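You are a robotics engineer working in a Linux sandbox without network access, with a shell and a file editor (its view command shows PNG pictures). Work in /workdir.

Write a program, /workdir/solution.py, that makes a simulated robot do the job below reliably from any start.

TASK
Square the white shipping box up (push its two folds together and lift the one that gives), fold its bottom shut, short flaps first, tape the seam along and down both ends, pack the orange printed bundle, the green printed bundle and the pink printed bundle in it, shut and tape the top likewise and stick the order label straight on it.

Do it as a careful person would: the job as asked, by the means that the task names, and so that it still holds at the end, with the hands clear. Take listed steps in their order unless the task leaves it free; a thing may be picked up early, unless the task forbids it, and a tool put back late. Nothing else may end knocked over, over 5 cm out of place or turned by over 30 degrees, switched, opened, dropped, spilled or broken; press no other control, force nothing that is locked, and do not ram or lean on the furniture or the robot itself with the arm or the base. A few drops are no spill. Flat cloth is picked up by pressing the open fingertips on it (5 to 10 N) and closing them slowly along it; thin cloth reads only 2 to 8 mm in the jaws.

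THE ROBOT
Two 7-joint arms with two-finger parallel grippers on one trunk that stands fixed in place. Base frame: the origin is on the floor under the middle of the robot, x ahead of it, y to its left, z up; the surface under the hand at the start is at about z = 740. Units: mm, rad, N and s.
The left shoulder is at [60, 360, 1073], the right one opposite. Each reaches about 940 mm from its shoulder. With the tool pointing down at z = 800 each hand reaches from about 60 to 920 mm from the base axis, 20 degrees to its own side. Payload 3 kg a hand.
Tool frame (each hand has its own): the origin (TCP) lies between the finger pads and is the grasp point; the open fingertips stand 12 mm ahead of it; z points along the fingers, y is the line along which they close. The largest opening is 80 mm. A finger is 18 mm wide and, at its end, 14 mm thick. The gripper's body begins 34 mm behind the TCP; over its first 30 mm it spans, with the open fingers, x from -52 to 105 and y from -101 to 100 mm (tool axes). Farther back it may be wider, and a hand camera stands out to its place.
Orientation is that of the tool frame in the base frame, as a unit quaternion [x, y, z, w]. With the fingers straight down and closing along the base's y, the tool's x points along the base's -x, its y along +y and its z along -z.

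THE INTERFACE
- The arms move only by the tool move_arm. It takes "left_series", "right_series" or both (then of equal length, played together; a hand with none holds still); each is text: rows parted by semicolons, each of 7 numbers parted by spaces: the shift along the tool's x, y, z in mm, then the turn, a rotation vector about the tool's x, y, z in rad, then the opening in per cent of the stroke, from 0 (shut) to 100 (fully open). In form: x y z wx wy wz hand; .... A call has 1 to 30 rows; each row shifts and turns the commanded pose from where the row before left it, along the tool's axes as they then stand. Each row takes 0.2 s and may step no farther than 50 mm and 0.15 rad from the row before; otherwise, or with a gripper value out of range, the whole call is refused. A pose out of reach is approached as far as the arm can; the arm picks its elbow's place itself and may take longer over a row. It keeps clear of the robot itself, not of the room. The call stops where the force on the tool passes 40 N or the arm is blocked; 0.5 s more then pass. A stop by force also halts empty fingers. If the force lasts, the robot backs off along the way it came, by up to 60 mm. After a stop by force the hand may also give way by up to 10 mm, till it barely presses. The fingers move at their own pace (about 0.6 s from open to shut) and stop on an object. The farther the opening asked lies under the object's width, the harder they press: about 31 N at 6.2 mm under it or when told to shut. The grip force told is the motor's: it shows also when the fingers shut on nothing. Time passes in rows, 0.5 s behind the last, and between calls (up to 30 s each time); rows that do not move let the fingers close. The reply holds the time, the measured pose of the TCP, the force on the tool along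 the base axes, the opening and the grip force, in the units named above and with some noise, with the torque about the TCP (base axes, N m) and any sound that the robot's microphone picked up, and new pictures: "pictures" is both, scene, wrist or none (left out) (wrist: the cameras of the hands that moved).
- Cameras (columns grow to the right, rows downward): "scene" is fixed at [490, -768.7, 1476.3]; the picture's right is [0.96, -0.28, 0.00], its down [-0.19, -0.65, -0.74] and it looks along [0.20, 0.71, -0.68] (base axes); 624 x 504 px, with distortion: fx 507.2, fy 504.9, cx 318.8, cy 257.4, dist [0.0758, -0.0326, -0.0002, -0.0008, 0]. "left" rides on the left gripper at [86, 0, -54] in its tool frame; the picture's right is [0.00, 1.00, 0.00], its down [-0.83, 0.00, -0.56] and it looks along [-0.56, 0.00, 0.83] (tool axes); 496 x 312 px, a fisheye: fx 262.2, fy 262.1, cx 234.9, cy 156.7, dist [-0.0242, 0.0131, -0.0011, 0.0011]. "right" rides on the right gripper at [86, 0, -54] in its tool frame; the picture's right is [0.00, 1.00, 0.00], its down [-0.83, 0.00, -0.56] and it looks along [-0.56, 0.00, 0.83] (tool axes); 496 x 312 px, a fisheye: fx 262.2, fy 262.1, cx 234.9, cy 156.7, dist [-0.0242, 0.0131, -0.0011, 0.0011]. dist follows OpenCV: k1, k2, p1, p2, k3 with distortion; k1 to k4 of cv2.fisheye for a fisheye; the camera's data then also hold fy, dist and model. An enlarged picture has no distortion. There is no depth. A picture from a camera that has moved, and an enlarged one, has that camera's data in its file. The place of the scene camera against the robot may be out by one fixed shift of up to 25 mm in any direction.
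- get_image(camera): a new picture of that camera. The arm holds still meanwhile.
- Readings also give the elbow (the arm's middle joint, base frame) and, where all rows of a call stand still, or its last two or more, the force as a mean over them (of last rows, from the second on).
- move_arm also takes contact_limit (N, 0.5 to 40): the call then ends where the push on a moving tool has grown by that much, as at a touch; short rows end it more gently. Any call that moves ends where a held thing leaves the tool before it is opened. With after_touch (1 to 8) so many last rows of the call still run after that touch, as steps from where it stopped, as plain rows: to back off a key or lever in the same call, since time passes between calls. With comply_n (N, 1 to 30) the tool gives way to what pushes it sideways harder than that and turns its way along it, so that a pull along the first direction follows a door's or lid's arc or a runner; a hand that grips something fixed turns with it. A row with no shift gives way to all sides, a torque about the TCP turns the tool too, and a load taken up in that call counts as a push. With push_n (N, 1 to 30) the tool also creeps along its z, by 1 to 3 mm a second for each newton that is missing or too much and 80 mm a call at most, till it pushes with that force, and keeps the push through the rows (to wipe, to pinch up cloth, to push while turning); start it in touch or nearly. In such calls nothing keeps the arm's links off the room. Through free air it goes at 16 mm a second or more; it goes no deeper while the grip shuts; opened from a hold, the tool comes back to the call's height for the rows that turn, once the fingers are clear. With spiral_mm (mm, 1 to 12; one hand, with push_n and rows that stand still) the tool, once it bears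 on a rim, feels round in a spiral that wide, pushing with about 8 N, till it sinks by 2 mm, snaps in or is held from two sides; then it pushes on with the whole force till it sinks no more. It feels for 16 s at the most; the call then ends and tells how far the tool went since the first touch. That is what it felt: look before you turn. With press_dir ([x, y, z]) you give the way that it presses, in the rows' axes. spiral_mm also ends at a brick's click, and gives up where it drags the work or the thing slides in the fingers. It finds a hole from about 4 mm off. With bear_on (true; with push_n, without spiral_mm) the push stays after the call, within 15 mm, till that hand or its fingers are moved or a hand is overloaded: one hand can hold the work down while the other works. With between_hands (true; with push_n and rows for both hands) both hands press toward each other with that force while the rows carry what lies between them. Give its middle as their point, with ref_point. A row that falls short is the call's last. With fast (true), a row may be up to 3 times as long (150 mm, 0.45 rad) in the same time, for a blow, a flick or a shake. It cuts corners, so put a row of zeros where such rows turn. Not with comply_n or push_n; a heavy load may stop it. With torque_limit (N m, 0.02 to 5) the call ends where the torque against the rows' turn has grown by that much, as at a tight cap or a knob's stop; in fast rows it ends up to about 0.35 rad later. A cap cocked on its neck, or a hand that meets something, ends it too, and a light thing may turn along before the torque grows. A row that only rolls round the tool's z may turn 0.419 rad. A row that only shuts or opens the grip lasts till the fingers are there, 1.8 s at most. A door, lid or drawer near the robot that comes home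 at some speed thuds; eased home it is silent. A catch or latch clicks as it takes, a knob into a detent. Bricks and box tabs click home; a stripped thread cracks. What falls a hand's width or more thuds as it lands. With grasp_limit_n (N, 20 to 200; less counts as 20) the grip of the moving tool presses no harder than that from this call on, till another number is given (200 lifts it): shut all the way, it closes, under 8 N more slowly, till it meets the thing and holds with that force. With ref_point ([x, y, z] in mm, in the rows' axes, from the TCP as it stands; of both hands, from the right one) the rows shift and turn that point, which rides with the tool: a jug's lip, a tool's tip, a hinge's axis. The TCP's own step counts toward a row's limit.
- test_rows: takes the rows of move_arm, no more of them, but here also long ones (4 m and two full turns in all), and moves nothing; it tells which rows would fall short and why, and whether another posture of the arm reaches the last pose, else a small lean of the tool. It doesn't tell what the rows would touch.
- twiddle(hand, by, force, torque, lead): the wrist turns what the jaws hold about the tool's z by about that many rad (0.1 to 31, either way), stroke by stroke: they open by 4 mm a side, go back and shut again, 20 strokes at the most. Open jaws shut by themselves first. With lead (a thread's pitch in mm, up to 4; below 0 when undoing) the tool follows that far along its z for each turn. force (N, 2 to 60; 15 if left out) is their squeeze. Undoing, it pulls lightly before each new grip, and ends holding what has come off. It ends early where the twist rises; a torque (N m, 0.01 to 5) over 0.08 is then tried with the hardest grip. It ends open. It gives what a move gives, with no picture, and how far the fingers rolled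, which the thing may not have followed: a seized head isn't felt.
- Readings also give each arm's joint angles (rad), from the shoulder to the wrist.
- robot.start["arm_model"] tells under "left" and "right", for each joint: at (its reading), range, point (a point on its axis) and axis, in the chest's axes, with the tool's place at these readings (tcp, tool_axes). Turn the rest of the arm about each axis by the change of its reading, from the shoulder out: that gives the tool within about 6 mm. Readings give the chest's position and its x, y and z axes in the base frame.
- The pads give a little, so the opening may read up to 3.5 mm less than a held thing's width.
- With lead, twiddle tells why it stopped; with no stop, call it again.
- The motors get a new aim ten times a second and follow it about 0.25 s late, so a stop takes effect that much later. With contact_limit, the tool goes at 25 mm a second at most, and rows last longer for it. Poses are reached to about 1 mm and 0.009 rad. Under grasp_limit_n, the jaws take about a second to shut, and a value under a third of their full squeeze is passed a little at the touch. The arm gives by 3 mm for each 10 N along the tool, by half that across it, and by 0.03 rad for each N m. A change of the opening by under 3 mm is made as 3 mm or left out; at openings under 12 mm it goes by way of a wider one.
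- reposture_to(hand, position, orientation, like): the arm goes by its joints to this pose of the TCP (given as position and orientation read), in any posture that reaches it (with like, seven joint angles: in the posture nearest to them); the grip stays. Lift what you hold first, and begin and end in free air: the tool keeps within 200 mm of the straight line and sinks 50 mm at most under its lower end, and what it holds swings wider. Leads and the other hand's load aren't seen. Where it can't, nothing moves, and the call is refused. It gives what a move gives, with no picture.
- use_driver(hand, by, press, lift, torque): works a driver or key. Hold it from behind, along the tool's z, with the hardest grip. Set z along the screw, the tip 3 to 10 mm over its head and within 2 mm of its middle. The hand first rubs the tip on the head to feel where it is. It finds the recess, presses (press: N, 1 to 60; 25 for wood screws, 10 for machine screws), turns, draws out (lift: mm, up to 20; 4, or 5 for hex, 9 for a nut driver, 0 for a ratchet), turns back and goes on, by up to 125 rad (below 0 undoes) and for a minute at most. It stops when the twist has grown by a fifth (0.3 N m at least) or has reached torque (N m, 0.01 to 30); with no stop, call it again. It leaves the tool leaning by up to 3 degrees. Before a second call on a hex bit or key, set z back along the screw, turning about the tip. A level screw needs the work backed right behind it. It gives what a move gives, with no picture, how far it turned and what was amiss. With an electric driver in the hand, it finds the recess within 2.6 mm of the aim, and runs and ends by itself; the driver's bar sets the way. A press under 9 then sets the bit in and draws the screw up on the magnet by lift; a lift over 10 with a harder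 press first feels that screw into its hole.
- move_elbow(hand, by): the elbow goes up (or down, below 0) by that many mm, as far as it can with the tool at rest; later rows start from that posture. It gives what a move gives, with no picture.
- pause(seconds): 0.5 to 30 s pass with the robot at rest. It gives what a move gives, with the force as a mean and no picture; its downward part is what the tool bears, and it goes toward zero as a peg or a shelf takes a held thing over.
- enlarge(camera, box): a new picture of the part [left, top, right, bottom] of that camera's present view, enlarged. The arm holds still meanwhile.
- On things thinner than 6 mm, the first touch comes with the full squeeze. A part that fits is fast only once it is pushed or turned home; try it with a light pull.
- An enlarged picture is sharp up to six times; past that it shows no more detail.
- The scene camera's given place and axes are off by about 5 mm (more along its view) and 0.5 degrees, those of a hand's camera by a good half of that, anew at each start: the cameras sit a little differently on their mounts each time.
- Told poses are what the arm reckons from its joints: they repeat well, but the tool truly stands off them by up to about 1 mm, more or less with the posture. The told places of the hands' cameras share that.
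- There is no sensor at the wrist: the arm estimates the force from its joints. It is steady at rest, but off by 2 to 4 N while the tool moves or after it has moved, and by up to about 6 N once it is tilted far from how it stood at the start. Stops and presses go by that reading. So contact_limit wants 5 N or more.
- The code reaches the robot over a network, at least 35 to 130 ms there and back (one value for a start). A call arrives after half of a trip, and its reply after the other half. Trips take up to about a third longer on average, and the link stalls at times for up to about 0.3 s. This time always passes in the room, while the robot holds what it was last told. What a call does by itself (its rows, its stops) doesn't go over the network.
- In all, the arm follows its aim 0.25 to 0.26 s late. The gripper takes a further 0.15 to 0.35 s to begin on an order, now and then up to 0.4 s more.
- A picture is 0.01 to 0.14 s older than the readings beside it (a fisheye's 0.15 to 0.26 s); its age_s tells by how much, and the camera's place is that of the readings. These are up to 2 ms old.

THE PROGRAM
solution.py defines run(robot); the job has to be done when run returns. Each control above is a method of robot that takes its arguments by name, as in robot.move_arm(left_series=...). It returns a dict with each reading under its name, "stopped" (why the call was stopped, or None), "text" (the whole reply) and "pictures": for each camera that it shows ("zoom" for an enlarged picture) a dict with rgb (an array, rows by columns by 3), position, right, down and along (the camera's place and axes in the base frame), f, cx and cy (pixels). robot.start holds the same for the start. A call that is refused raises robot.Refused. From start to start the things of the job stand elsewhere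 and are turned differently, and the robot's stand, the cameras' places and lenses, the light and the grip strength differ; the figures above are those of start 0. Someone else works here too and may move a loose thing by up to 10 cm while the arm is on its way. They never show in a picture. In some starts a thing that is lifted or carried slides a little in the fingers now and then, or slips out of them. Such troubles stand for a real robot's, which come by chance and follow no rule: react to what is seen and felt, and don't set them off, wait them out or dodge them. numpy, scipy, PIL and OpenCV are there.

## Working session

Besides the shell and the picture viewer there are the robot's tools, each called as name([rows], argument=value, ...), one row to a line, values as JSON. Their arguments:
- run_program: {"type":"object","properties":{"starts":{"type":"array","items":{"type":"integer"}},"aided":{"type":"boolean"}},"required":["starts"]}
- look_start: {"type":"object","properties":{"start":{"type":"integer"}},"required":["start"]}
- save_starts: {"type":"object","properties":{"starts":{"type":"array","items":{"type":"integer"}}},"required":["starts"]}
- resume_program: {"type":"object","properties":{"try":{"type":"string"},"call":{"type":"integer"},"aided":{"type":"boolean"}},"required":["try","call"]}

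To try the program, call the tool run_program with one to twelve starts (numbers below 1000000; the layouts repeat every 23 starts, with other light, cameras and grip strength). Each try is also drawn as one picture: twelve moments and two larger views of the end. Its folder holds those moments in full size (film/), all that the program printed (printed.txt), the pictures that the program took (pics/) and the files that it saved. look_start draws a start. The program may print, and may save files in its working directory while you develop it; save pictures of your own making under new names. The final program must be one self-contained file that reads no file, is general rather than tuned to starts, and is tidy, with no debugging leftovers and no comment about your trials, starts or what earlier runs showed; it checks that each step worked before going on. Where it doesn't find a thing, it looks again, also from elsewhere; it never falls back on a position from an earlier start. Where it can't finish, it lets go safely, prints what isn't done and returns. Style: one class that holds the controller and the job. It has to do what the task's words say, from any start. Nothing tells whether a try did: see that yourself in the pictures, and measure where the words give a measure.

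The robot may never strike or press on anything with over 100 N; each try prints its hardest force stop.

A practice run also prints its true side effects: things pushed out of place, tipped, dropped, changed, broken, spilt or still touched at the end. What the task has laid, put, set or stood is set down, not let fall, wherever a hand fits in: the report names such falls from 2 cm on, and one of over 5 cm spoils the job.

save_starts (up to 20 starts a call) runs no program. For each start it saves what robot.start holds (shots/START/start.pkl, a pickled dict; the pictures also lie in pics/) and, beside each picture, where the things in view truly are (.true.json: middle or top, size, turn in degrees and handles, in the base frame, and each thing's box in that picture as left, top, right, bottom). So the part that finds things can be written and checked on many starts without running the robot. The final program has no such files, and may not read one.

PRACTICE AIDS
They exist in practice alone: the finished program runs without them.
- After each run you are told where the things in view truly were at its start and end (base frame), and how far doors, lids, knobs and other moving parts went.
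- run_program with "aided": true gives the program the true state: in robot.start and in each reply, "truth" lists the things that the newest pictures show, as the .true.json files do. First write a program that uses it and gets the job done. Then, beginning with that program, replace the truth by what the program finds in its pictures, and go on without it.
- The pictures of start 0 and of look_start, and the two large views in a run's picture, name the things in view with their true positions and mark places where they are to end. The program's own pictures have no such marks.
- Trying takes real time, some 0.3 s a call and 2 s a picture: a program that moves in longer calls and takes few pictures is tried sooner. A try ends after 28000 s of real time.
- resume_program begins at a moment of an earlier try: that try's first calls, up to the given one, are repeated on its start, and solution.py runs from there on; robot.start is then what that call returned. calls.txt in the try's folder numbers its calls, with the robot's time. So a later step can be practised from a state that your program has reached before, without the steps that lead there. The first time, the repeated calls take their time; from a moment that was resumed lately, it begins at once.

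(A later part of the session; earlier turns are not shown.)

```bash
cd /workdir; ls; ls src dev; wc -l src/*; cat src/a_head.py src/b_ctrl.py
```

```text
dev
pics
runs
shots
solution.py
src
start0
dev:
base.py
e1.py
k1.py
k2.py
k3.py
lay.py
mk.py
mont.py
steps.py
t1.py

src:
a_head.py
b_ctrl.py
d_job.py
y_aids.py
z_dev.py
   92 src/a_head.py
  111 src/b_ctrl.py
  191 src/d_job.py
   30 src/y_aids.py
   62 src/z_dev.py
  486 total
"""Erect, tape, pack, seal and label a shipping box with two arms.

Lengths are in mm and angles in degrees. A spot is (x, y, yaw) on the table; its
axes are u (along the thing) and n (to the left of u). A hand's pose is (place of
the TCP, rotation matrix), and a waypoint is a pose with the opening in per cent.
"""
import cv2
import numpy as np
from scipy.spatial.transform import Rotation

X, Y, Z = np.eye(3)
HANDS = ('left', 'right')
SIDE = {'left': 1, 'right': -1}
TABLE = 740.0

# The hand, in its own axes.
TIP, FINGER_HALF, FINGER_THICK = 12.0, 9.0, 14.0

# The box: lengths between its creases, and outer half sizes.
LONG, WIDE, DEEP, FLAP, CARD = 270.0, 160.0, 91.0, 80.0, 3.4
HALF_LONG, HALF_WIDE = 138.5, 83.4
# Heights of the short and the long flaps' creases, upside down and upright.
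CREASES = {'bottom': (909.0, 912.0), 'top': (830.0, 832.5)}

BUNDLE = np.array([245.0, 42.0, 28.0])
COLOURS = ('orange', 'green', 'pink')

# The tape gun as it lies, from the middle of its handle.
GUN_HEIGHT = 769.0
GUN_GRIP = np.array([40.0, 0.0, -8.0])
ROLLER, ROLLER_RADIUS = np.array([235.0, -33.0, 0.0]), 12.0
TAPE_END = 58.0

LABEL = np.array([114.0, 76.0])
LABEL_HEIGHT = 815.0

# Joint angles that the arms keep near to in each kind of work.
POSTURES = {
    'home': {'left': [-0.06, -0.25, -0.06, 2.2, 0.0, 1.2, -0.12],
             'right': [0.06, -0.25, 0.06, 2.2, 0.0, 1.2, 0.12]},
    'tip': {'left': [-0.63, -0.02, 0.42, 2.4, 1.74, 1.42, -0.82],
            'right': [0.25, -0.03, -0.39, 2.41, 1.78, 1.36, -0.83]},
    'turn': {'left': [0.09, 0.6, -0.06, 1.4, 1.25, 1.7, -2.04],
             'right': [0.14, 0.0, -0.3, 2.3, 1.45, 1.3, -2.26]},
}


def unit(vector):
    return np.asarray(vector, float) / np.linalg.norm(vector)


def turn(axis, angle):
    return Rotation.from_rotvec(unit(axis) * np.radians(angle)).as_matrix()


def cos(angle):
    return np.cos(np.radians(angle))


def sin(angle):
    return np.sin(np.radians(angle))


def frame(z, x):
    """The rotation whose z axis is z and whose x axis is nearest to x."""
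    z = unit(z)
    x = unit(x - z * (x @ z))
    return np.column_stack([x, np.cross(z, x), z])


def axes(spot, height=0.0):
    """A spot's middle at some height, and its axes u and n."""
    x, y, yaw = spot[:3]
    return np.array([x, y, height]), turn(Z, yaw) @ X, turn(Z, yaw) @ Y


def downward(camera, lean=0.0, toward=None):
    """Fingers down with the camera on the given side, the wrist leaning toward a side."""
    return turn(np.cross(Z, camera if toward is None else toward), lean) @ frame(-Z, camera)


def resting(point, normal, rotation, opening=0.0):
    """The waypoint at which the fingertips just touch a face around a point."""
    across = FINGER_THICK + 0.4 * opening
    lift = FINGER_HALF * abs(rotation[:, 0] @ normal) + across * abs(rotation[:, 1] @ normal)
    return point + lift * normal - TIP * rotation[:, 2], rotation, opening


def shifted(waypoint, shift):
    return (waypoint[0] + shift, *waypoint[1:])


class Packer:
    """Drives the robot through the job. A step that cannot be done raises RuntimeError."""

    def __init__(self, robot):
        self.robot = robot
        self.reading = dict(robot.start)
        self.aim = {hand: self.pose(hand) for hand in HANDS}
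        self.opening = {hand: 100.0 for hand in HANDS}
        self.heard = ''
        self.things = {}
        self.table_edge = None
        self.box = None
        self.station = None
        self.held = None

    # ------------------------------------------------------------ controller

    def pose(self, hand):
        return (np.array(self.reading[hand + '_position'], float),
                Rotation.from_quat(self.reading[hand + '_orientation']).as_matrix())

    def force(self, hand):
        return np.array(self.reading[hand + '_contact_force'], float)

    def width(self, hand):
        return self.reading[hand + '_width']

    def note(self, reply):
        self.reading.update(reply)
        self.heard += str(reply.get('heard') or '')
        return reply

    def move(self, left=None, right=None, step=45.0, swing=8.0, settle=0, may_stop=False, **options):
        """Play waypoints with one hand or both in step; tell whether they got to the end.

        A waypoint may be short or hold None for what stays as it is. No row goes
        farther than step or turns more than swing; settle rows stand still at the end.
        """
        ways = {hand: way if isinstance(way, list) else [way]
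                for hand, way in zip(HANDS, (left, right)) if way is not None}
        tracks = {hand: [(*self.aim[hand], self.opening[hand])] for hand in ways}
        for index in range(max(map(len, ways.values()))):
            legs, count = {}, 1
            for hand, way in ways.items():
                start, given = tracks[hand][-1], (*way[min(index, len(way) - 1)], None, None)
                place, rotation, opening = (old if new is None else new for old, new in zip(start, given))
                shift = np.asarray(place, float) - start[0]
                spin = Rotation.from_matrix(start[1].T @ rotation).as_rotvec()
                legs[hand] = start, shift, spin, opening
                rows = max(np.linalg.norm(shift) / step, np.degrees(np.linalg.norm(spin)) / swing)
                count = max(count, int(np.ceil(rows)))
            for hand, (start, shift, spin, opening) in legs.items():
                tracks[hand] += [(start[0] + shift * part,
                                  start[1] @ Rotation.from_rotvec(spin * part).as_matrix(), opening)
                                 for part in np.arange(1, count + 1) / count]
        for track in tracks.values():
            track += [track[-1]] * settle
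        total = len(track)
        for first in range(0, total - 1, 30):
            parts = {hand: track[first:first + 31] for hand, track in tracks.items()}
            series = {hand + '_series': self.rows(part) for hand, part in parts.items()}
            reply = self.note(self.robot.move_arm(**series, **options))
            for hand, part in parts.items():
                self.aim[hand], self.opening[hand] = part[-1][:2], part[-1][2]
            why = reply['stopped'] or ('a pose is out of reach' if 'out of reach' in reply['text'] else None)
            if why:
                self.aim.update({hand: self.pose(hand) for hand in (HANDS if reply['stopped'] else ways)})
                if not may_stop:
                    raise RuntimeError(why)
                return False
        return True

    @staticmethod
    def rows(track):
        return '; '.join(
            '%.3f %.3f %.3f %.6f %.6f %.6f %.1f' % (
                *(before.T @ (place - origin)), *Rotation.from_matrix(before.T @ rotation).as_rotvec(), opening)
            for (origin, before, _), (place, rotation, opening) in zip(track, track[1:]))

    def both(self, waypoint, stages, **options):
        """Move both hands through waypoint(hand, *stage) for each stage."""
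        return self.move(*([waypoint(hand, *stage) for stage in stages] for hand in HANDS), **options)

    def grip(self, opening, *hands):
        self.move(**{hand: (None, None, opening) for hand in hands}, settle=4, may_stop=True)

    def rise(self, height, *hands, **options):
        """Take hands straight up to at least this height."""
        self.move(**{hand: (np.maximum(self.aim[hand][0], [-np.inf, -np.inf, height]),)
                     for hand in hands or HANDS}, **options)

    def wait(self, seconds):
        self.note(self.robot.pause(seconds=seconds))

    def repose(self, hand, waypoint, posture):
        self.note(self.robot.reposture_to(
            hand=hand, position=waypoint[0].tolist(),
            orientation=Rotation.from_matrix(waypoint[1]).as_quat().tolist(), like=POSTURES[posture][hand]))
        self.aim[hand] = self.pose(hand)

    def go_home(self, *hands):
        hands = hands or HANDS
        self.rise(1100.0, *hands, may_stop=True)
        for hand in hands:
            self.repose(hand, (np.array([520.0, 300.0 * SIDE[hand], 1130.0]), downward(-X)), 'home')

    def hover(self, centre, side, apart, height):
        """Hold both hands above a thing, their cameras looking in from two sides."""
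        self.both(lambda hand: (centre + SIDE[hand] * apart * side + (height - centre[2]) * Z,
                                downward(SIDE[hand] * side), None), [()], settle=1)
```

```bash
cd /workdir; cat src/d_job.py src/y_aids.py src/z_dev.py dev/steps.py dev/mk.py
```

```text
    # ------------------------------------------------------------ squaring up

    def lay_out(self):
        """Slide the flat box under two fingertips to where both folds are free."""
        self.look_at_flat()
        goal = self.place_for_flat()

        def press(hand, spot, height):
            centre, u, _ = axes(spot, height)
            return resting(centre - SIDE[hand] * 120.0 * u, Z, downward(-SIDE[hand] * u))

        self.both(press, [(self.box, 900.0), (self.box, 770.0)])
        self.both(press, [(self.box, TABLE + 4.0)], step=5.0, settle=2)
        self.both(press, [(goal, TABLE + 4.0)], step=8.0, swing=2.0, settle=1)
        self.both(press, [(goal, 770.0)], step=10.0)
        self.box = goal
        self.look_at_flat()

    def open_flat(self):
        """Push the folds together, lift the one that gives and bend the creases past square."""
        centre, u, n = axes(self.box, TABLE + 3.0)
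        hinge = centre - (WIDE - LONG) / 2 * u

        def on_fold(hand, long_up, short_up, squeeze, lean=0.0, slide=0.0, lift=0.0):
            pivot = hinge + slide * u + lift * Z
            short = cos(short_up) * u + sin(short_up) * Z
            folds = {'left': pivot + LONG * (sin(long_up) * Z - cos(long_up) * u), 'right': pivot + WIDE * short}
            inward = SIDE[hand] * unit(folds['right'] - folds['left'])
            spread = long_up + short_up
            point = folds[hand] + (squeeze - 1.2 * CARD * sin(spread / 2)) * inward
            if hand == 'left':
                rotation, above_tip = downward(-u, lean), 1.0
                point = point + np.interp(spread, [60, 100], [0, 8]) * short
            else:
                rotation, above_tip = downward(u, np.interp(spread, [100, 130], [0, 8])), 4.0
            return point + rotation @ [FINGER_HALF, 0.0, above_tip - TIP], rotation, 0.0

        self.both(on_fold, [(0, 2, -9, 0, 0, 120), (0, 2, -9, 0, 0, 30)])
        self.both(on_fold, [(0, 2, -9)], step=8.0)
        self.both(on_fold, [(0, 2, 10)], step=3.0, settle=1)
        self.both(on_fold, [(0, 6, 10), (0, 12, 9), (0, 20, 6), (4, 22, 6)], step=4.0)
        self.both(on_fold, [(10, 30, 3), (15, 35, 3), (25, 45, 3, 10, 10), (35, 55, 3, 20, 25), (42, 65, 3, 28, 35),
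                            (46, 74, 3, 35, 35), (50, 80, 3, 40, 35)], step=8.0, settle=1)
        self.trace('open130')
        self.wait(30)
        self.both(on_fold, [(42, 75, 2, 35, 35), (30, 72, 2, 28, 35), (20, 68, 2, 20, 35), (10, 62, 2, 12, 35),
                            (1, 56, 2, 8, 35)], step=8.0, settle=1)
        self.trace('down')
        self.move(left=shifted(self.aim['left'], -14 * u), right=on_fold('right', 1, 56, -12, 0, 35), step=4.0)
        self.move(left=shifted(self.aim['left'], 200 * Z - 10 * u),
                  right=shifted(self.aim['right'], 30 * u + 150 * Z), step=20.0)
        self.trace('free')

    @staticmethod
    def clamp(point, outward, axis, roll, tilt):
        """Open fingertips against a wall; at roll 0 the camera is up and the wrist raised by tilt."""
        rotation = turn(axis, roll) @ frame(-cos(tilt) * outward - sin(tilt) * Z, Z)
        return point - rotation @ [FINGER_HALF * np.clip(tilt / 7.0, -1, 1), 0.0, TIP], rotation, 75.0

    def stand_up(self):
        """Take the lying sleeve between both hands and stand it on its top flaps."""
        self.look_at_sleeve()
        centre, u, n = axes(self.box)
        start = centre + 80.0 / np.tan(np.radians(self.box[3])) * u - 80.0 * cos(self.box[3]) * u
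        goal = np.array([self.station[0], centre[1], self.box[2]])
        end = axes(goal)[0] + 32.0 * n

        def on_end(hand, part, apart, lift=0.0):
            height = 129.0 * sin(90 * part) + 112.0 * cos(90 * part) + 12.0 * min(1, 8 * part, 8 * (1 - part))
            middle = start + (end - start) * part + (TABLE + 2.0 + height + lift) * Z
            return self.clamp(middle - SIDE[hand] * apart * u, -SIDE[hand] * u, -u, 90 * (part - 1), 25.0)

        for hand in HANDS:
            self.rise(1100.0, hand)
            self.repose(hand, on_end(hand, 0, 260.0, 270.0), 'tip')
        self.both(on_end, [(0, 200.0, 60.0), (0, 180.0)], step=30.0)
        self.trace('near')
        self.both(on_end, [(0, 129.0)], step=4.0, settle=1)
        self.trace('squeezed')
        self.both(on_end, [(part, 129.0) for part in np.linspace(0, 1, 17)], settle=1)
        self.trace('up')
        self.both(on_end, [(1, 165.0)], step=4.0)
        self.both(on_end, [(1, 240.0, 150.0)])
        self.box = np.array([*goal, 80.0])
        self.go_home()

    def on_long_flap(self, hand, spot, corner, height, opening):
        """The waypoint for pinching a long flap of the upturned box from above."""
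        centre, u, n = axes(spot, height)
        across = sin(corner) * n + cos(corner) * u
        return centre + SIDE[hand] * ((WIDE / 2 + CARD / 2) * across - 90.0 * u), downward(-u), opening

    def take_long_flaps(self):
        spot, corner = self.box[:3], self.box[3]
        self.both(self.on_long_flap, [(spot, corner, 1070.0, 50.0), (spot, corner, 1020.0, 50.0)])
        self.both(self.on_long_flap, [(spot, corner, 974.0, 50.0)], step=12.0)
        self.grip(0.0, *HANDS)
        self.trace('pinched')
        self.both(self.on_long_flap, [(spot, corner, 984.0, 0.0)], step=5.0)

    def leave_long_flaps(self, spot):
        self.both(self.on_long_flap, [(spot, 90.0, 974.0, 0.0)], step=5.0, settle=1)
        self.grip(60.0, *HANDS)
        self.rise(1070.0, step=25.0)
        self.box = np.array([*spot[:3], 90.0])

    def square(self):
        """Shear the standing box by its long flaps until it stays square by itself."""
        self.look_at_upturned()
        for attempt in range(3):
            spot = self.box[:3]
            self.take_long_flaps()
            self.both(self.on_long_flap, [(spot, corner, 984.0, 0.0) for corner in np.linspace(self.box[3], 132, 8)],
                      step=8.0, settle=1)
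            self.trace('sheared')
            self.wait(30)
            self.both(self.on_long_flap, [(spot, corner, 984.0, 0.0) for corner in np.linspace(132, 90, 8)], step=8.0, settle=1)
            self.trace('back')
            self.leave_long_flaps(spot)
            self.look_at_upturned()
            if abs(self.box[3] - 90.0) < 3.0:
                return

    # ------------------------------------------------------------ folding

    def fold_short_bottom(self):
        """Press both short flaps far into the upturned box, so that they stay shut."""
        centre, u, n = axes(self.box, CREASES['bottom'][0])

        def on_flap(hand, inward, up):
            point = centre - SIDE[hand] * (LONG / 2 - inward + 40.0) * u + up * Z
            return point + TIP * Z, downward(-n), 100.0

        self.both(on_flap, [(-26, 150), (-26, 50)])
        self.both(on_flap, [(8, 45), (20, 25), (22, 0), (19, -20), (15, -36)], step=6.0, settle=1)
        self.trace('fold')
        self.wait(30)
        self.both(on_flap, [(22, 0), (20, 60), (10, 150)], step=12.0)
        self.look_at_upturned()

    def carry_to_station(self):
        self.take_long_flaps()
        start = self.box[:3]
        self.both(self.on_long_flap, [(start + (self.station - start) * part, 90.0, 984.0, 0.0)
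                                      for part in np.linspace(0, 1, 15)], step=20.0)
        self.leave_long_flaps(self.station)
        self.look_at_upturned()

    def behind_long_flap(self, hand, end, shut, reach, lean, gap=0.0, along=0.0):
        """Shut fingers on a long flap's outside, reach mm from its crease; shut is 0 upright, 90 closed."""
        centre, u, n = axes(self.box, CREASES[end][1])
        out = SIDE[hand] * n
        rotation = downward(out, lean)
        crease = centre + (WIDE / 2 + CARD / 2) * out + along * u
        flap, normal = cos(shut) * Z - sin(shut) * out, sin(shut) * Z + cos(shut) * out
        if shut < -lean:
            edge = crease + FLAP * flap + (CARD / 2 + gap) * rotation[:, 0]
            return edge + rotation @ [FINGER_HALF, 0.0, FLAP - reach - TIP], rotation, 0.0
        return resting(crease + reach * flap + (CARD / 2 + gap) * normal, normal, rotation)

    def fold_long_bottom(self):
        def on_flap(hand, *stage):
            return self.behind_long_flap(hand, 'bottom', *stage)

        self.both(on_flap, [(0, 140, 15, 18), (0, 62, 15, 14)], step=30.0)
        self.both(on_flap, [(shut, np.interp(shut, [45, 90], [62, 48]), 15 + shut / 9, -shut / 45)
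                            for shut in range(0, 91, 10)], step=6.0, settle=1)
        self.trace('closed')
        self.wait(30)
        self.take_over_flaps('bottom')

    def on_seam(self, end, along, aside, swivel, lean, gap, opening):
        """The left hand's waypoint for holding the shut flaps; swivel 0 has the wrist aside, 90 at the near end."""
        centre, u, n = axes(self.box, CREASES[end][1] + CARD / 2 + gap)
        return resting(centre + along * u + aside * n, Z, downward(turn(Z, swivel) @ n, lean), opening)

    def take_over_flaps(self, end):
        """Slide the left hand across the seam's near end, so that it holds both flaps and frees the right."""
        self.move(left=[self.on_seam(end, 0, 34, 0, 25, 2, 0), self.on_seam(end, -70, 30, 0, 25, 2, 0)],
                  right=[self.behind_long_flap('right', end, 90, 48, 25, 2, along) for along in (0, 70)], step=8.0)
        self.move(right=self.behind_long_flap('right', end, 90, 48, 25, -4, 75), step=4.0)
        self.trace('apart')
        self.move(left=[self.on_seam(end, -70 - 35 * part, 30 - 6 * part, 90 * part, 25 + 15 * part, 2, 0)
                        for part in np.linspace(0, 1, 7)], swing=6.0)
        self.move(left=[self.on_seam(end, -105, 24 - 0.4 * opening, 90, 40, 2, opening) for opening in range(0, 61, 10)],
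                  settle=2)
        self.trace('astride')
        self.move(left=self.on_seam(end, -105, 0, 90, 40, -7, 60), step=3.0)
        self.move(right=shifted(self.aim['right'], 60 * Z), step=15.0)
        self.trace('held')

    def fresh(s, *names):
        for cam in ('left', 'right', 'scene'):
            if all(n in s.T for n in names): break
            s.note(s.robot.get_image(camera=cam))
        return [s.T.get(n) for n in names]
    def corner(s):
        for n, k in (('left wall', 1), ('right wall', 1), ('back wall', -1)):
            t = s.T.get('white shipping box ' + n)
            if t: return t['now'] if k > 0 else 180 - t['now']
    def survey(s):
        s.go_home(); s.save('survey'); s.note(s.robot.get_image(camera='scene'))
        for c in COLOURS: t = s.T[c + ' printed bundle']; s.things[c] = np.array([*t['centre'][:2], t['yaw']])
        t = s.T['red tape gun']; s.things['gun'] = np.array([*t['handles'][0][:2], t['yaw']])
        t = s.T['order label']; s.things['label'] = np.array([*t['centre'][:2], t['yaw'] + 90])
        s.box = s.true_flat(); s.table_edge = 541. if s.box[0] < 750 else 591.
        s.station = np.array([s.table_edge + 115, s.box[1] - 55, -20.])
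    def true_flat(s):
        t, = s.fresh('white shipping box inside'); c, u, n = axes([*t['top'][:2], t['yaw']]); return np.array([*(c + 80 * u + 40 * n)[:2], t['yaw']])
    def look_at_flat(s):
        c, u, n = axes(s.box); s.hover(c, -u, 150., 1030.); s.save('flat'); s.box = s.true_flat(); print('   flat', s.box)
    def place_for_flat(s):
        return np.array([s.table_edge + 65, s.box[1], -90.])
    def look_at_sleeve(s):
        c, u, n = axes(s.box); s.hover(c, -u, 180., 1100.); s.save('sleeve')
        t, = s.fresh('white shipping box inside'); c, u, n = axes([*t['top'][:2], t['yaw']]); k = s.corner()
        s.box = np.array([*(c + 80 * cos(k) * u + 40 * n)[:2], t['yaw'], k]); print('   sleeve', s.box)
    def look_at_upturned(s):
        c, u, n = axes(s.box); s.hover(c, -u if s.box[2] < -55 else n, 160., 1150.); s.save('upturned')
        t, = s.fresh('white shipping box inside'); c, u, n = axes([*t['top'][:2], t['yaw']]); k = s.corner()
        s.box = np.array([*(c + 80 * cos(k) * u + 80 * (sin(k) - 1) * n)[:2], t['yaw'], k]); print('   upturned', s.box, brief(s.T.values()))

import pickle, os
np.set_printoptions(precision=1, suppress=True, linewidth=200)
class Proxy:
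    def __init__(s, robot, n): s.r, s.n, s.Refused, s.start = robot, n, robot.Refused, robot.start
    def __getattr__(s, name):
        f = getattr(s.r, name)
        def g(**k):
            s.n += 1
            return f(**k)
        return g
def brief(truth):
    o = []
    for t in truth:
        n = t['name']
        if n == 'white shipping box': o.insert(0, 'BOX%s y%.0f t%.0f' % ([int(v) for v in t['centre']], t['yaw'], t['tilt']))
        elif 'now' in t: o.append(''.join(w[0] for w in n.split()[3:]).replace('bw', 'Bw') + '=%.0f' % t['now'])
    return ' '.join(sorted(o))
class Dev(Packer):
    k = 0; T = {}; margin = {}
    def note(s, reply):
        r = super().note(reply)
        if 'truth' in reply: s.T = {**s.T, **{t['name']: t for t in reply['truth']}}; s.seen = reply['truth']
        lo, hi = np.array([-2.86,-1.73,-2.86,0.1,-2.86,-0.58,-3.65]), np.array([2.86,1.73,2.86,3.04,2.86,3.12,2.08])
        for h in HANDS:
            if h + '_joint angles' in reply:
                q = np.array(reply[h + '_joint angles']); m = np.minimum(q - lo, hi - q)
                if m.min() < s.margin.get(h, (9,))[0]: s.margin[h] = (round(float(m.min()), 2), 'j%d' % (m.argmin() + 1), s.robot.n)
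        if reply.get('stopped') and 'changed' not in reply['stopped'] or 'out of reach' in reply['text']: print('  !! call', s.robot.n, reply.get('stopped'), [t[:200] for t in reply['text'].split('\n') if 'out of reach' in t])
        if 'thud' in str(reply.get('heard')): print('  !! thud at', s.robot.n)
        return r
    def show(s, tag):
        o = [tag, '#%d' % s.robot.n, 't=%.0f' % s.reading['time']]
        for h in HANDS: o.append('%s%s f%s w%.0f' % (h[0].upper(), np.round(s.pose(h)[0]).astype(int), s.force(h), s.width(h)))
        print(' '.join(' '.join(o).split()))
    def trace(s, tag, pic=None):
        s.show(tag)
        if TRACE if pic is None else pic:
            rep = s.note(s.robot.get_image(camera='scene')); s.k += 1
            cv2.imwrite('s%02d_%s.png' % (s.k, tag), rep['pictures']['scene']['rgb'][:, :, ::-1])
            if 'truth' in rep: print('     ', brief(rep['truth']))
    def save(s, tag, hands=HANDS, **extra):
        s.T = {}
        P = {h: s.note(s.robot.get_image(camera=h))['pictures'][h] for h in hands}
        s.k += 1
        pickle.dump(dict(pictures=P, truth=s.T, reading={k: v for k, v in s.reading.items() if k not in ('pictures', 'arm_model')}, box=s.box, **extra), open('v%02d_%s.pkl' % (s.k, tag), 'wb'))
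#AIDS
def run(robot):
    first, n = 0, 0
    if RESUME:
        n, d = pickle.load(open('/workdir/runs/%s/at_%s.pkl' % RESUME, 'rb')); first = [a for a, *_ in STEPS].index(RESUME[1])
    p = Dev(Proxy(robot, n))
    if RESUME: p.__dict__.update(d)
    for name, fn, *args in STEPS[first:]:
        pickle.dump((p.robot.n, {k: v for k, v in p.__dict__.items() if k != 'robot'}), open('at_%s.pkl' % name, 'wb'))
        print('==', name, 'call', p.robot.n, p.margin); p.margin = {}
        if name == STOP: return
        try: getattr(p, fn)(*args)
        except (RuntimeError, robot.Refused) as e:
            import traceback
            print('FAILED', e, [(f.name, f.lineno) for f in traceback.extract_tb(e.__traceback__)][1:]); p.trace('failed', True); print([p.reading[h + '_joint angles'] for h in HANDS]); return
    print('== end', p.robot.n, p.margin)
STEPS = [('survey', 'survey'), ('lay', 'lay_out'), ('open', 'open_flat'), ('tip', 'stand_up'), ('square', 'square'), ('short', 'fold_short_bottom'), ('carry', 'carry_to_station'),
         ('long', 'fold_long_bottom'), ('tape1', 'tape', 'bottom'), ('flip', 'turn_over'), ('splay', 'spread'), ('orange', 'pack', 'orange'), ('green', 'pack', 'green'), ('pink', 'pack', 'pink'),
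         ('top', 'fold_top'), ('tape2', 'tape', 'top'), ('label', 'stick_label')]
import sys, glob, pickle
# usage: mk.py [stop=..] [resume=try:step] [trace=0/1] [aids=0/1]
o = dict(a.split('=') for a in sys.argv[1:])
src = ''.join(open(f).read() for f in sorted(glob.glob('/workdir/src/[a-x]_*.py')))
res = tuple(o['resume'].split(':')) if 'resume' in o else None
dev = open('/workdir/src/z_dev.py').read().replace('#AIDS', open('/workdir/src/y_aids.py').read())
src += '\nRESUME = %r\nSTOP = %r\nTRACE = %s\n' % (res, o.get('stop'), o.get('trace', '1')) + open('/workdir/dev/steps.py').read() + dev
open('/workdir/solution.py', 'w').write(src); compile(src, 'solution.py', 'exec')
if res: print('resume', res[0], 'call', pickle.load(open('/workdir/runs/%s/at_%s.pkl' % res, 'rb'))[0])
```

```bash
cd /workdir; ls runs | tail -25; for r in 032 033 034 038; do echo "=========== $r"; sed -n '/^def run/,$p' runs/${r}_start0/solution.py; done | head -260
```

```text
025_start0
026_start0
027_start0
028_start0
029_start0
030_start0
031_start0
032_start0
033_start0
034_start0
035_start0
036_start0
037_start0
038_start0
039_start0
040_start0
041_start0
042_start0
043_start0
044_start0
045_start0
046_start0
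047_start0
048_start0
049_start0
=========== 032
def run(robot):
    b = Bot(robot)
    try: job(b, robot)
    except Fail as e: print('FAILED', e); snap(b, 'failed')
def job(b, robot):
    b.grip['left'] = 60
    G = Gun([654.5, -90, 913.7], 20)
    b.pic('scene'); gun_truth(b)
    b.move(right=([700, -300, 1130],), step=30); b.pic('right'); gun_truth(b)
    for a in (-55, -110):
        b.move(right=(None, rot(Z, a) @ DOWN), turn=0.1); b.pic('right'); gun_truth(b)
    for a in (45, 90):
        b.move(right=([760, -230, 1160], rot(Z, -110) @ DOWN @ rot([0, 1, 0], a)), turn=0.1); b.pic('right'); gun_truth(b)
    print(b.ori('right'), G.at(185, 5, 0)[1])
    b.move(right=[G.at(185, 25, 0), G.at(175, -55, 0)], step=25); print(b.last['right_joint angles']); snap(b, 'start'); gun_truth(b)
    for a in (155, 152, 149, 146): b.move(right=G.at(a, -55, 0), step=3, hold=2); G.show(b, 'in%d' % a)
    snap(b, 'wall')
    b.move(right=G.at(146, -5, 0), step=5, hold=1); G.show(b, 'up'); snap(b, 'up')
    b.move(right=[G.at(138.5 + (8 + 2 * t / 90) * np.cos(np.radians(t)), -3 + (8 + 5 * t / 90) * np.sin(np.radians(t)), 0) for t in (15, 30, 45, 60, 75, 90)], step=3, hold=1); G.show(b, 'corner'); snap(b, 'corner')
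    for a in (100, 50, 0):
        b.move(right=G.at(a, 10, 0), step=8, hold=1); G.show(b, 'top%d' % a)
    snap(b, 'top'); gun_truth(b)
    zoom(b, 'scene', 'z1', G.c + 80 * G.u, 70)
    print(b.last['text'][-300:])
=========== 033
def run(robot):
    b = Bot(robot)
    try: job(b, robot)
    except Fail as e: print('FAILED', e); snap(b, 'failed')
def job(b, robot):
    b.grip['left'] = 60
    G = Gun([654.5, -90, 913.7], 20); u, n = G.u, G.n
    b.cmd['right'] = G.at(0, 10, 0)[:2]
    b.move(left=[(b.pos('left') - 30 * u + [0, 0, 30],), (b.pos('left') - 40 * u + 200 * n + [0, 0, 60],)])
    snap(b, 'rel')
    def hold(w, a=60, t=35):
        R = rot(np.cross(Z, n), t) @ frame(-Z, x=n)
        return (G.c + a * u + 58 * n + w * Z - R @ [9, 0, 12], R, 40)
    p, R, _ = hold(30)
    b.move(left=[(p + 120 * n + 50 * Z, R, 40), hold(30)]); b.move(left=hold(-7), step=6); snap(b, 'hold')
    for a, l in ((-40, 10), (-80, 25), (-120, 40), (-138.5, 50)):
        b.move(right=G.at(a, 10, l), step=8, hold=1); G.show(b, 'top%d' % a)
    snap(b, 'edge')
    for seg in ((15, 30, 45), (60, 75, 90)):
        b.move(right=[G.at(-138.5 - (10 - 4 * t / 90) * np.sin(np.radians(t)), -3 + (13 - 7 * t / 90) * np.cos(np.radians(t)), 55) for t in seg], step=3, hold=1); G.show(b, 'corner')
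    for w in (-20, -40, -58):
        b.move(right=G.at(-144.5, w, 55), step=5, hold=1); G.show(b, 'down%d' % w)
    snap(b, 'down'); zoom(b, 'scene', 'z1', G.c - 140 * G.u, 70)
    print(b.last['right_joint angles'])
=========== 034
def run(robot):
    b = Bot(robot)
    try: job(b, robot)
    except Fail as e: print('FAILED', e); snap(b, 'failed')
def job(b, robot):
    b.grip['left'] = 40
    G = Gun([654.5, -90, 913.7], 20); u, n = G.u, G.n
    b.cmd['right'] = G.at(-138.5, 10, 50)[:2]
    b.move(right=[G.at(-138.5 - 12 * np.sin(np.radians(t)), -4.7 + 12 * np.cos(np.radians(t)) + 3 * (t < 20), 55) for t in (15, 30, 45, 60, 75, 90)] + [G.at(-151, -12, 55)], step=3, hold=1); G.show(b, 'corner')
    zoom(b, 'scene', 'z1', G.c - 140 * G.u, 50)
    for a in (-149.5, -148, -146.5):
        b.move(right=G.at(a, -12, 55), step=5, hold=2); G.show(b, 'in')
    for w in (-25, -40, -58):
        b.move(right=G.at(-146.5, w, 55), step=5, hold=1); G.show(b, 'down%d' % w)
    snap(b, 'down'); zoom(b, 'scene', 'z2', G.c - 140 * G.u, 50)
    for l in (45, 40, 35, 30, 25, 20):
        bl = -11 * np.sin(np.radians(l)) + 26 * np.cos(np.radians(l))
        b.move(right=G.at(-138.5 + 3 - max(12, bl), -60, l), step=5, turn=0.03, hold=1); G.show(b, 'lean%d' % l)
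    zoom(b, 'scene', 'z3', G.c - 140 * G.u, 50)
    b.move(right=G.at(-200, -60, 20), step=5); G.show(b, 'off')
    zoom(b, 'scene', 'z4', G.c - 140 * G.u, 70)
=========== 038
def run(robot):
    b = Bot(robot)
    try: job(b, robot)
    except Fail as e: print('FAILED', e); snap(b, 'failed')
def job(b, robot):
    b.grip['left'] = 60
    G = Gun([654.5, -90, 913.7], 20)
    for lam, a in ((0, 142), (0, 136), (-15, 146), (-15, 141), (-28, 146), (-28, 142)):
        b.move(right=[G.at(160, -58, lam)], step=10, turn=0.05, hold=2, soft=True); G.show(b, 'off')
        b.move(right=G.at(a, -58, lam), step=4, hold=2, soft=True); G.show(b, 'in %d %d' % (lam, a)); print('    w', b.last['right_width'])
        rep = b.move(right=G.at(a, -25, lam), step=4, hold=1, soft=True); G.show(b, 'up')
        if 'rip' in str(rep.get('heard')): break
        b.move(right=[G.at(160, -25, lam)], step=10, soft=True)
    snap(b, 'end'); gun_truth(b)
```

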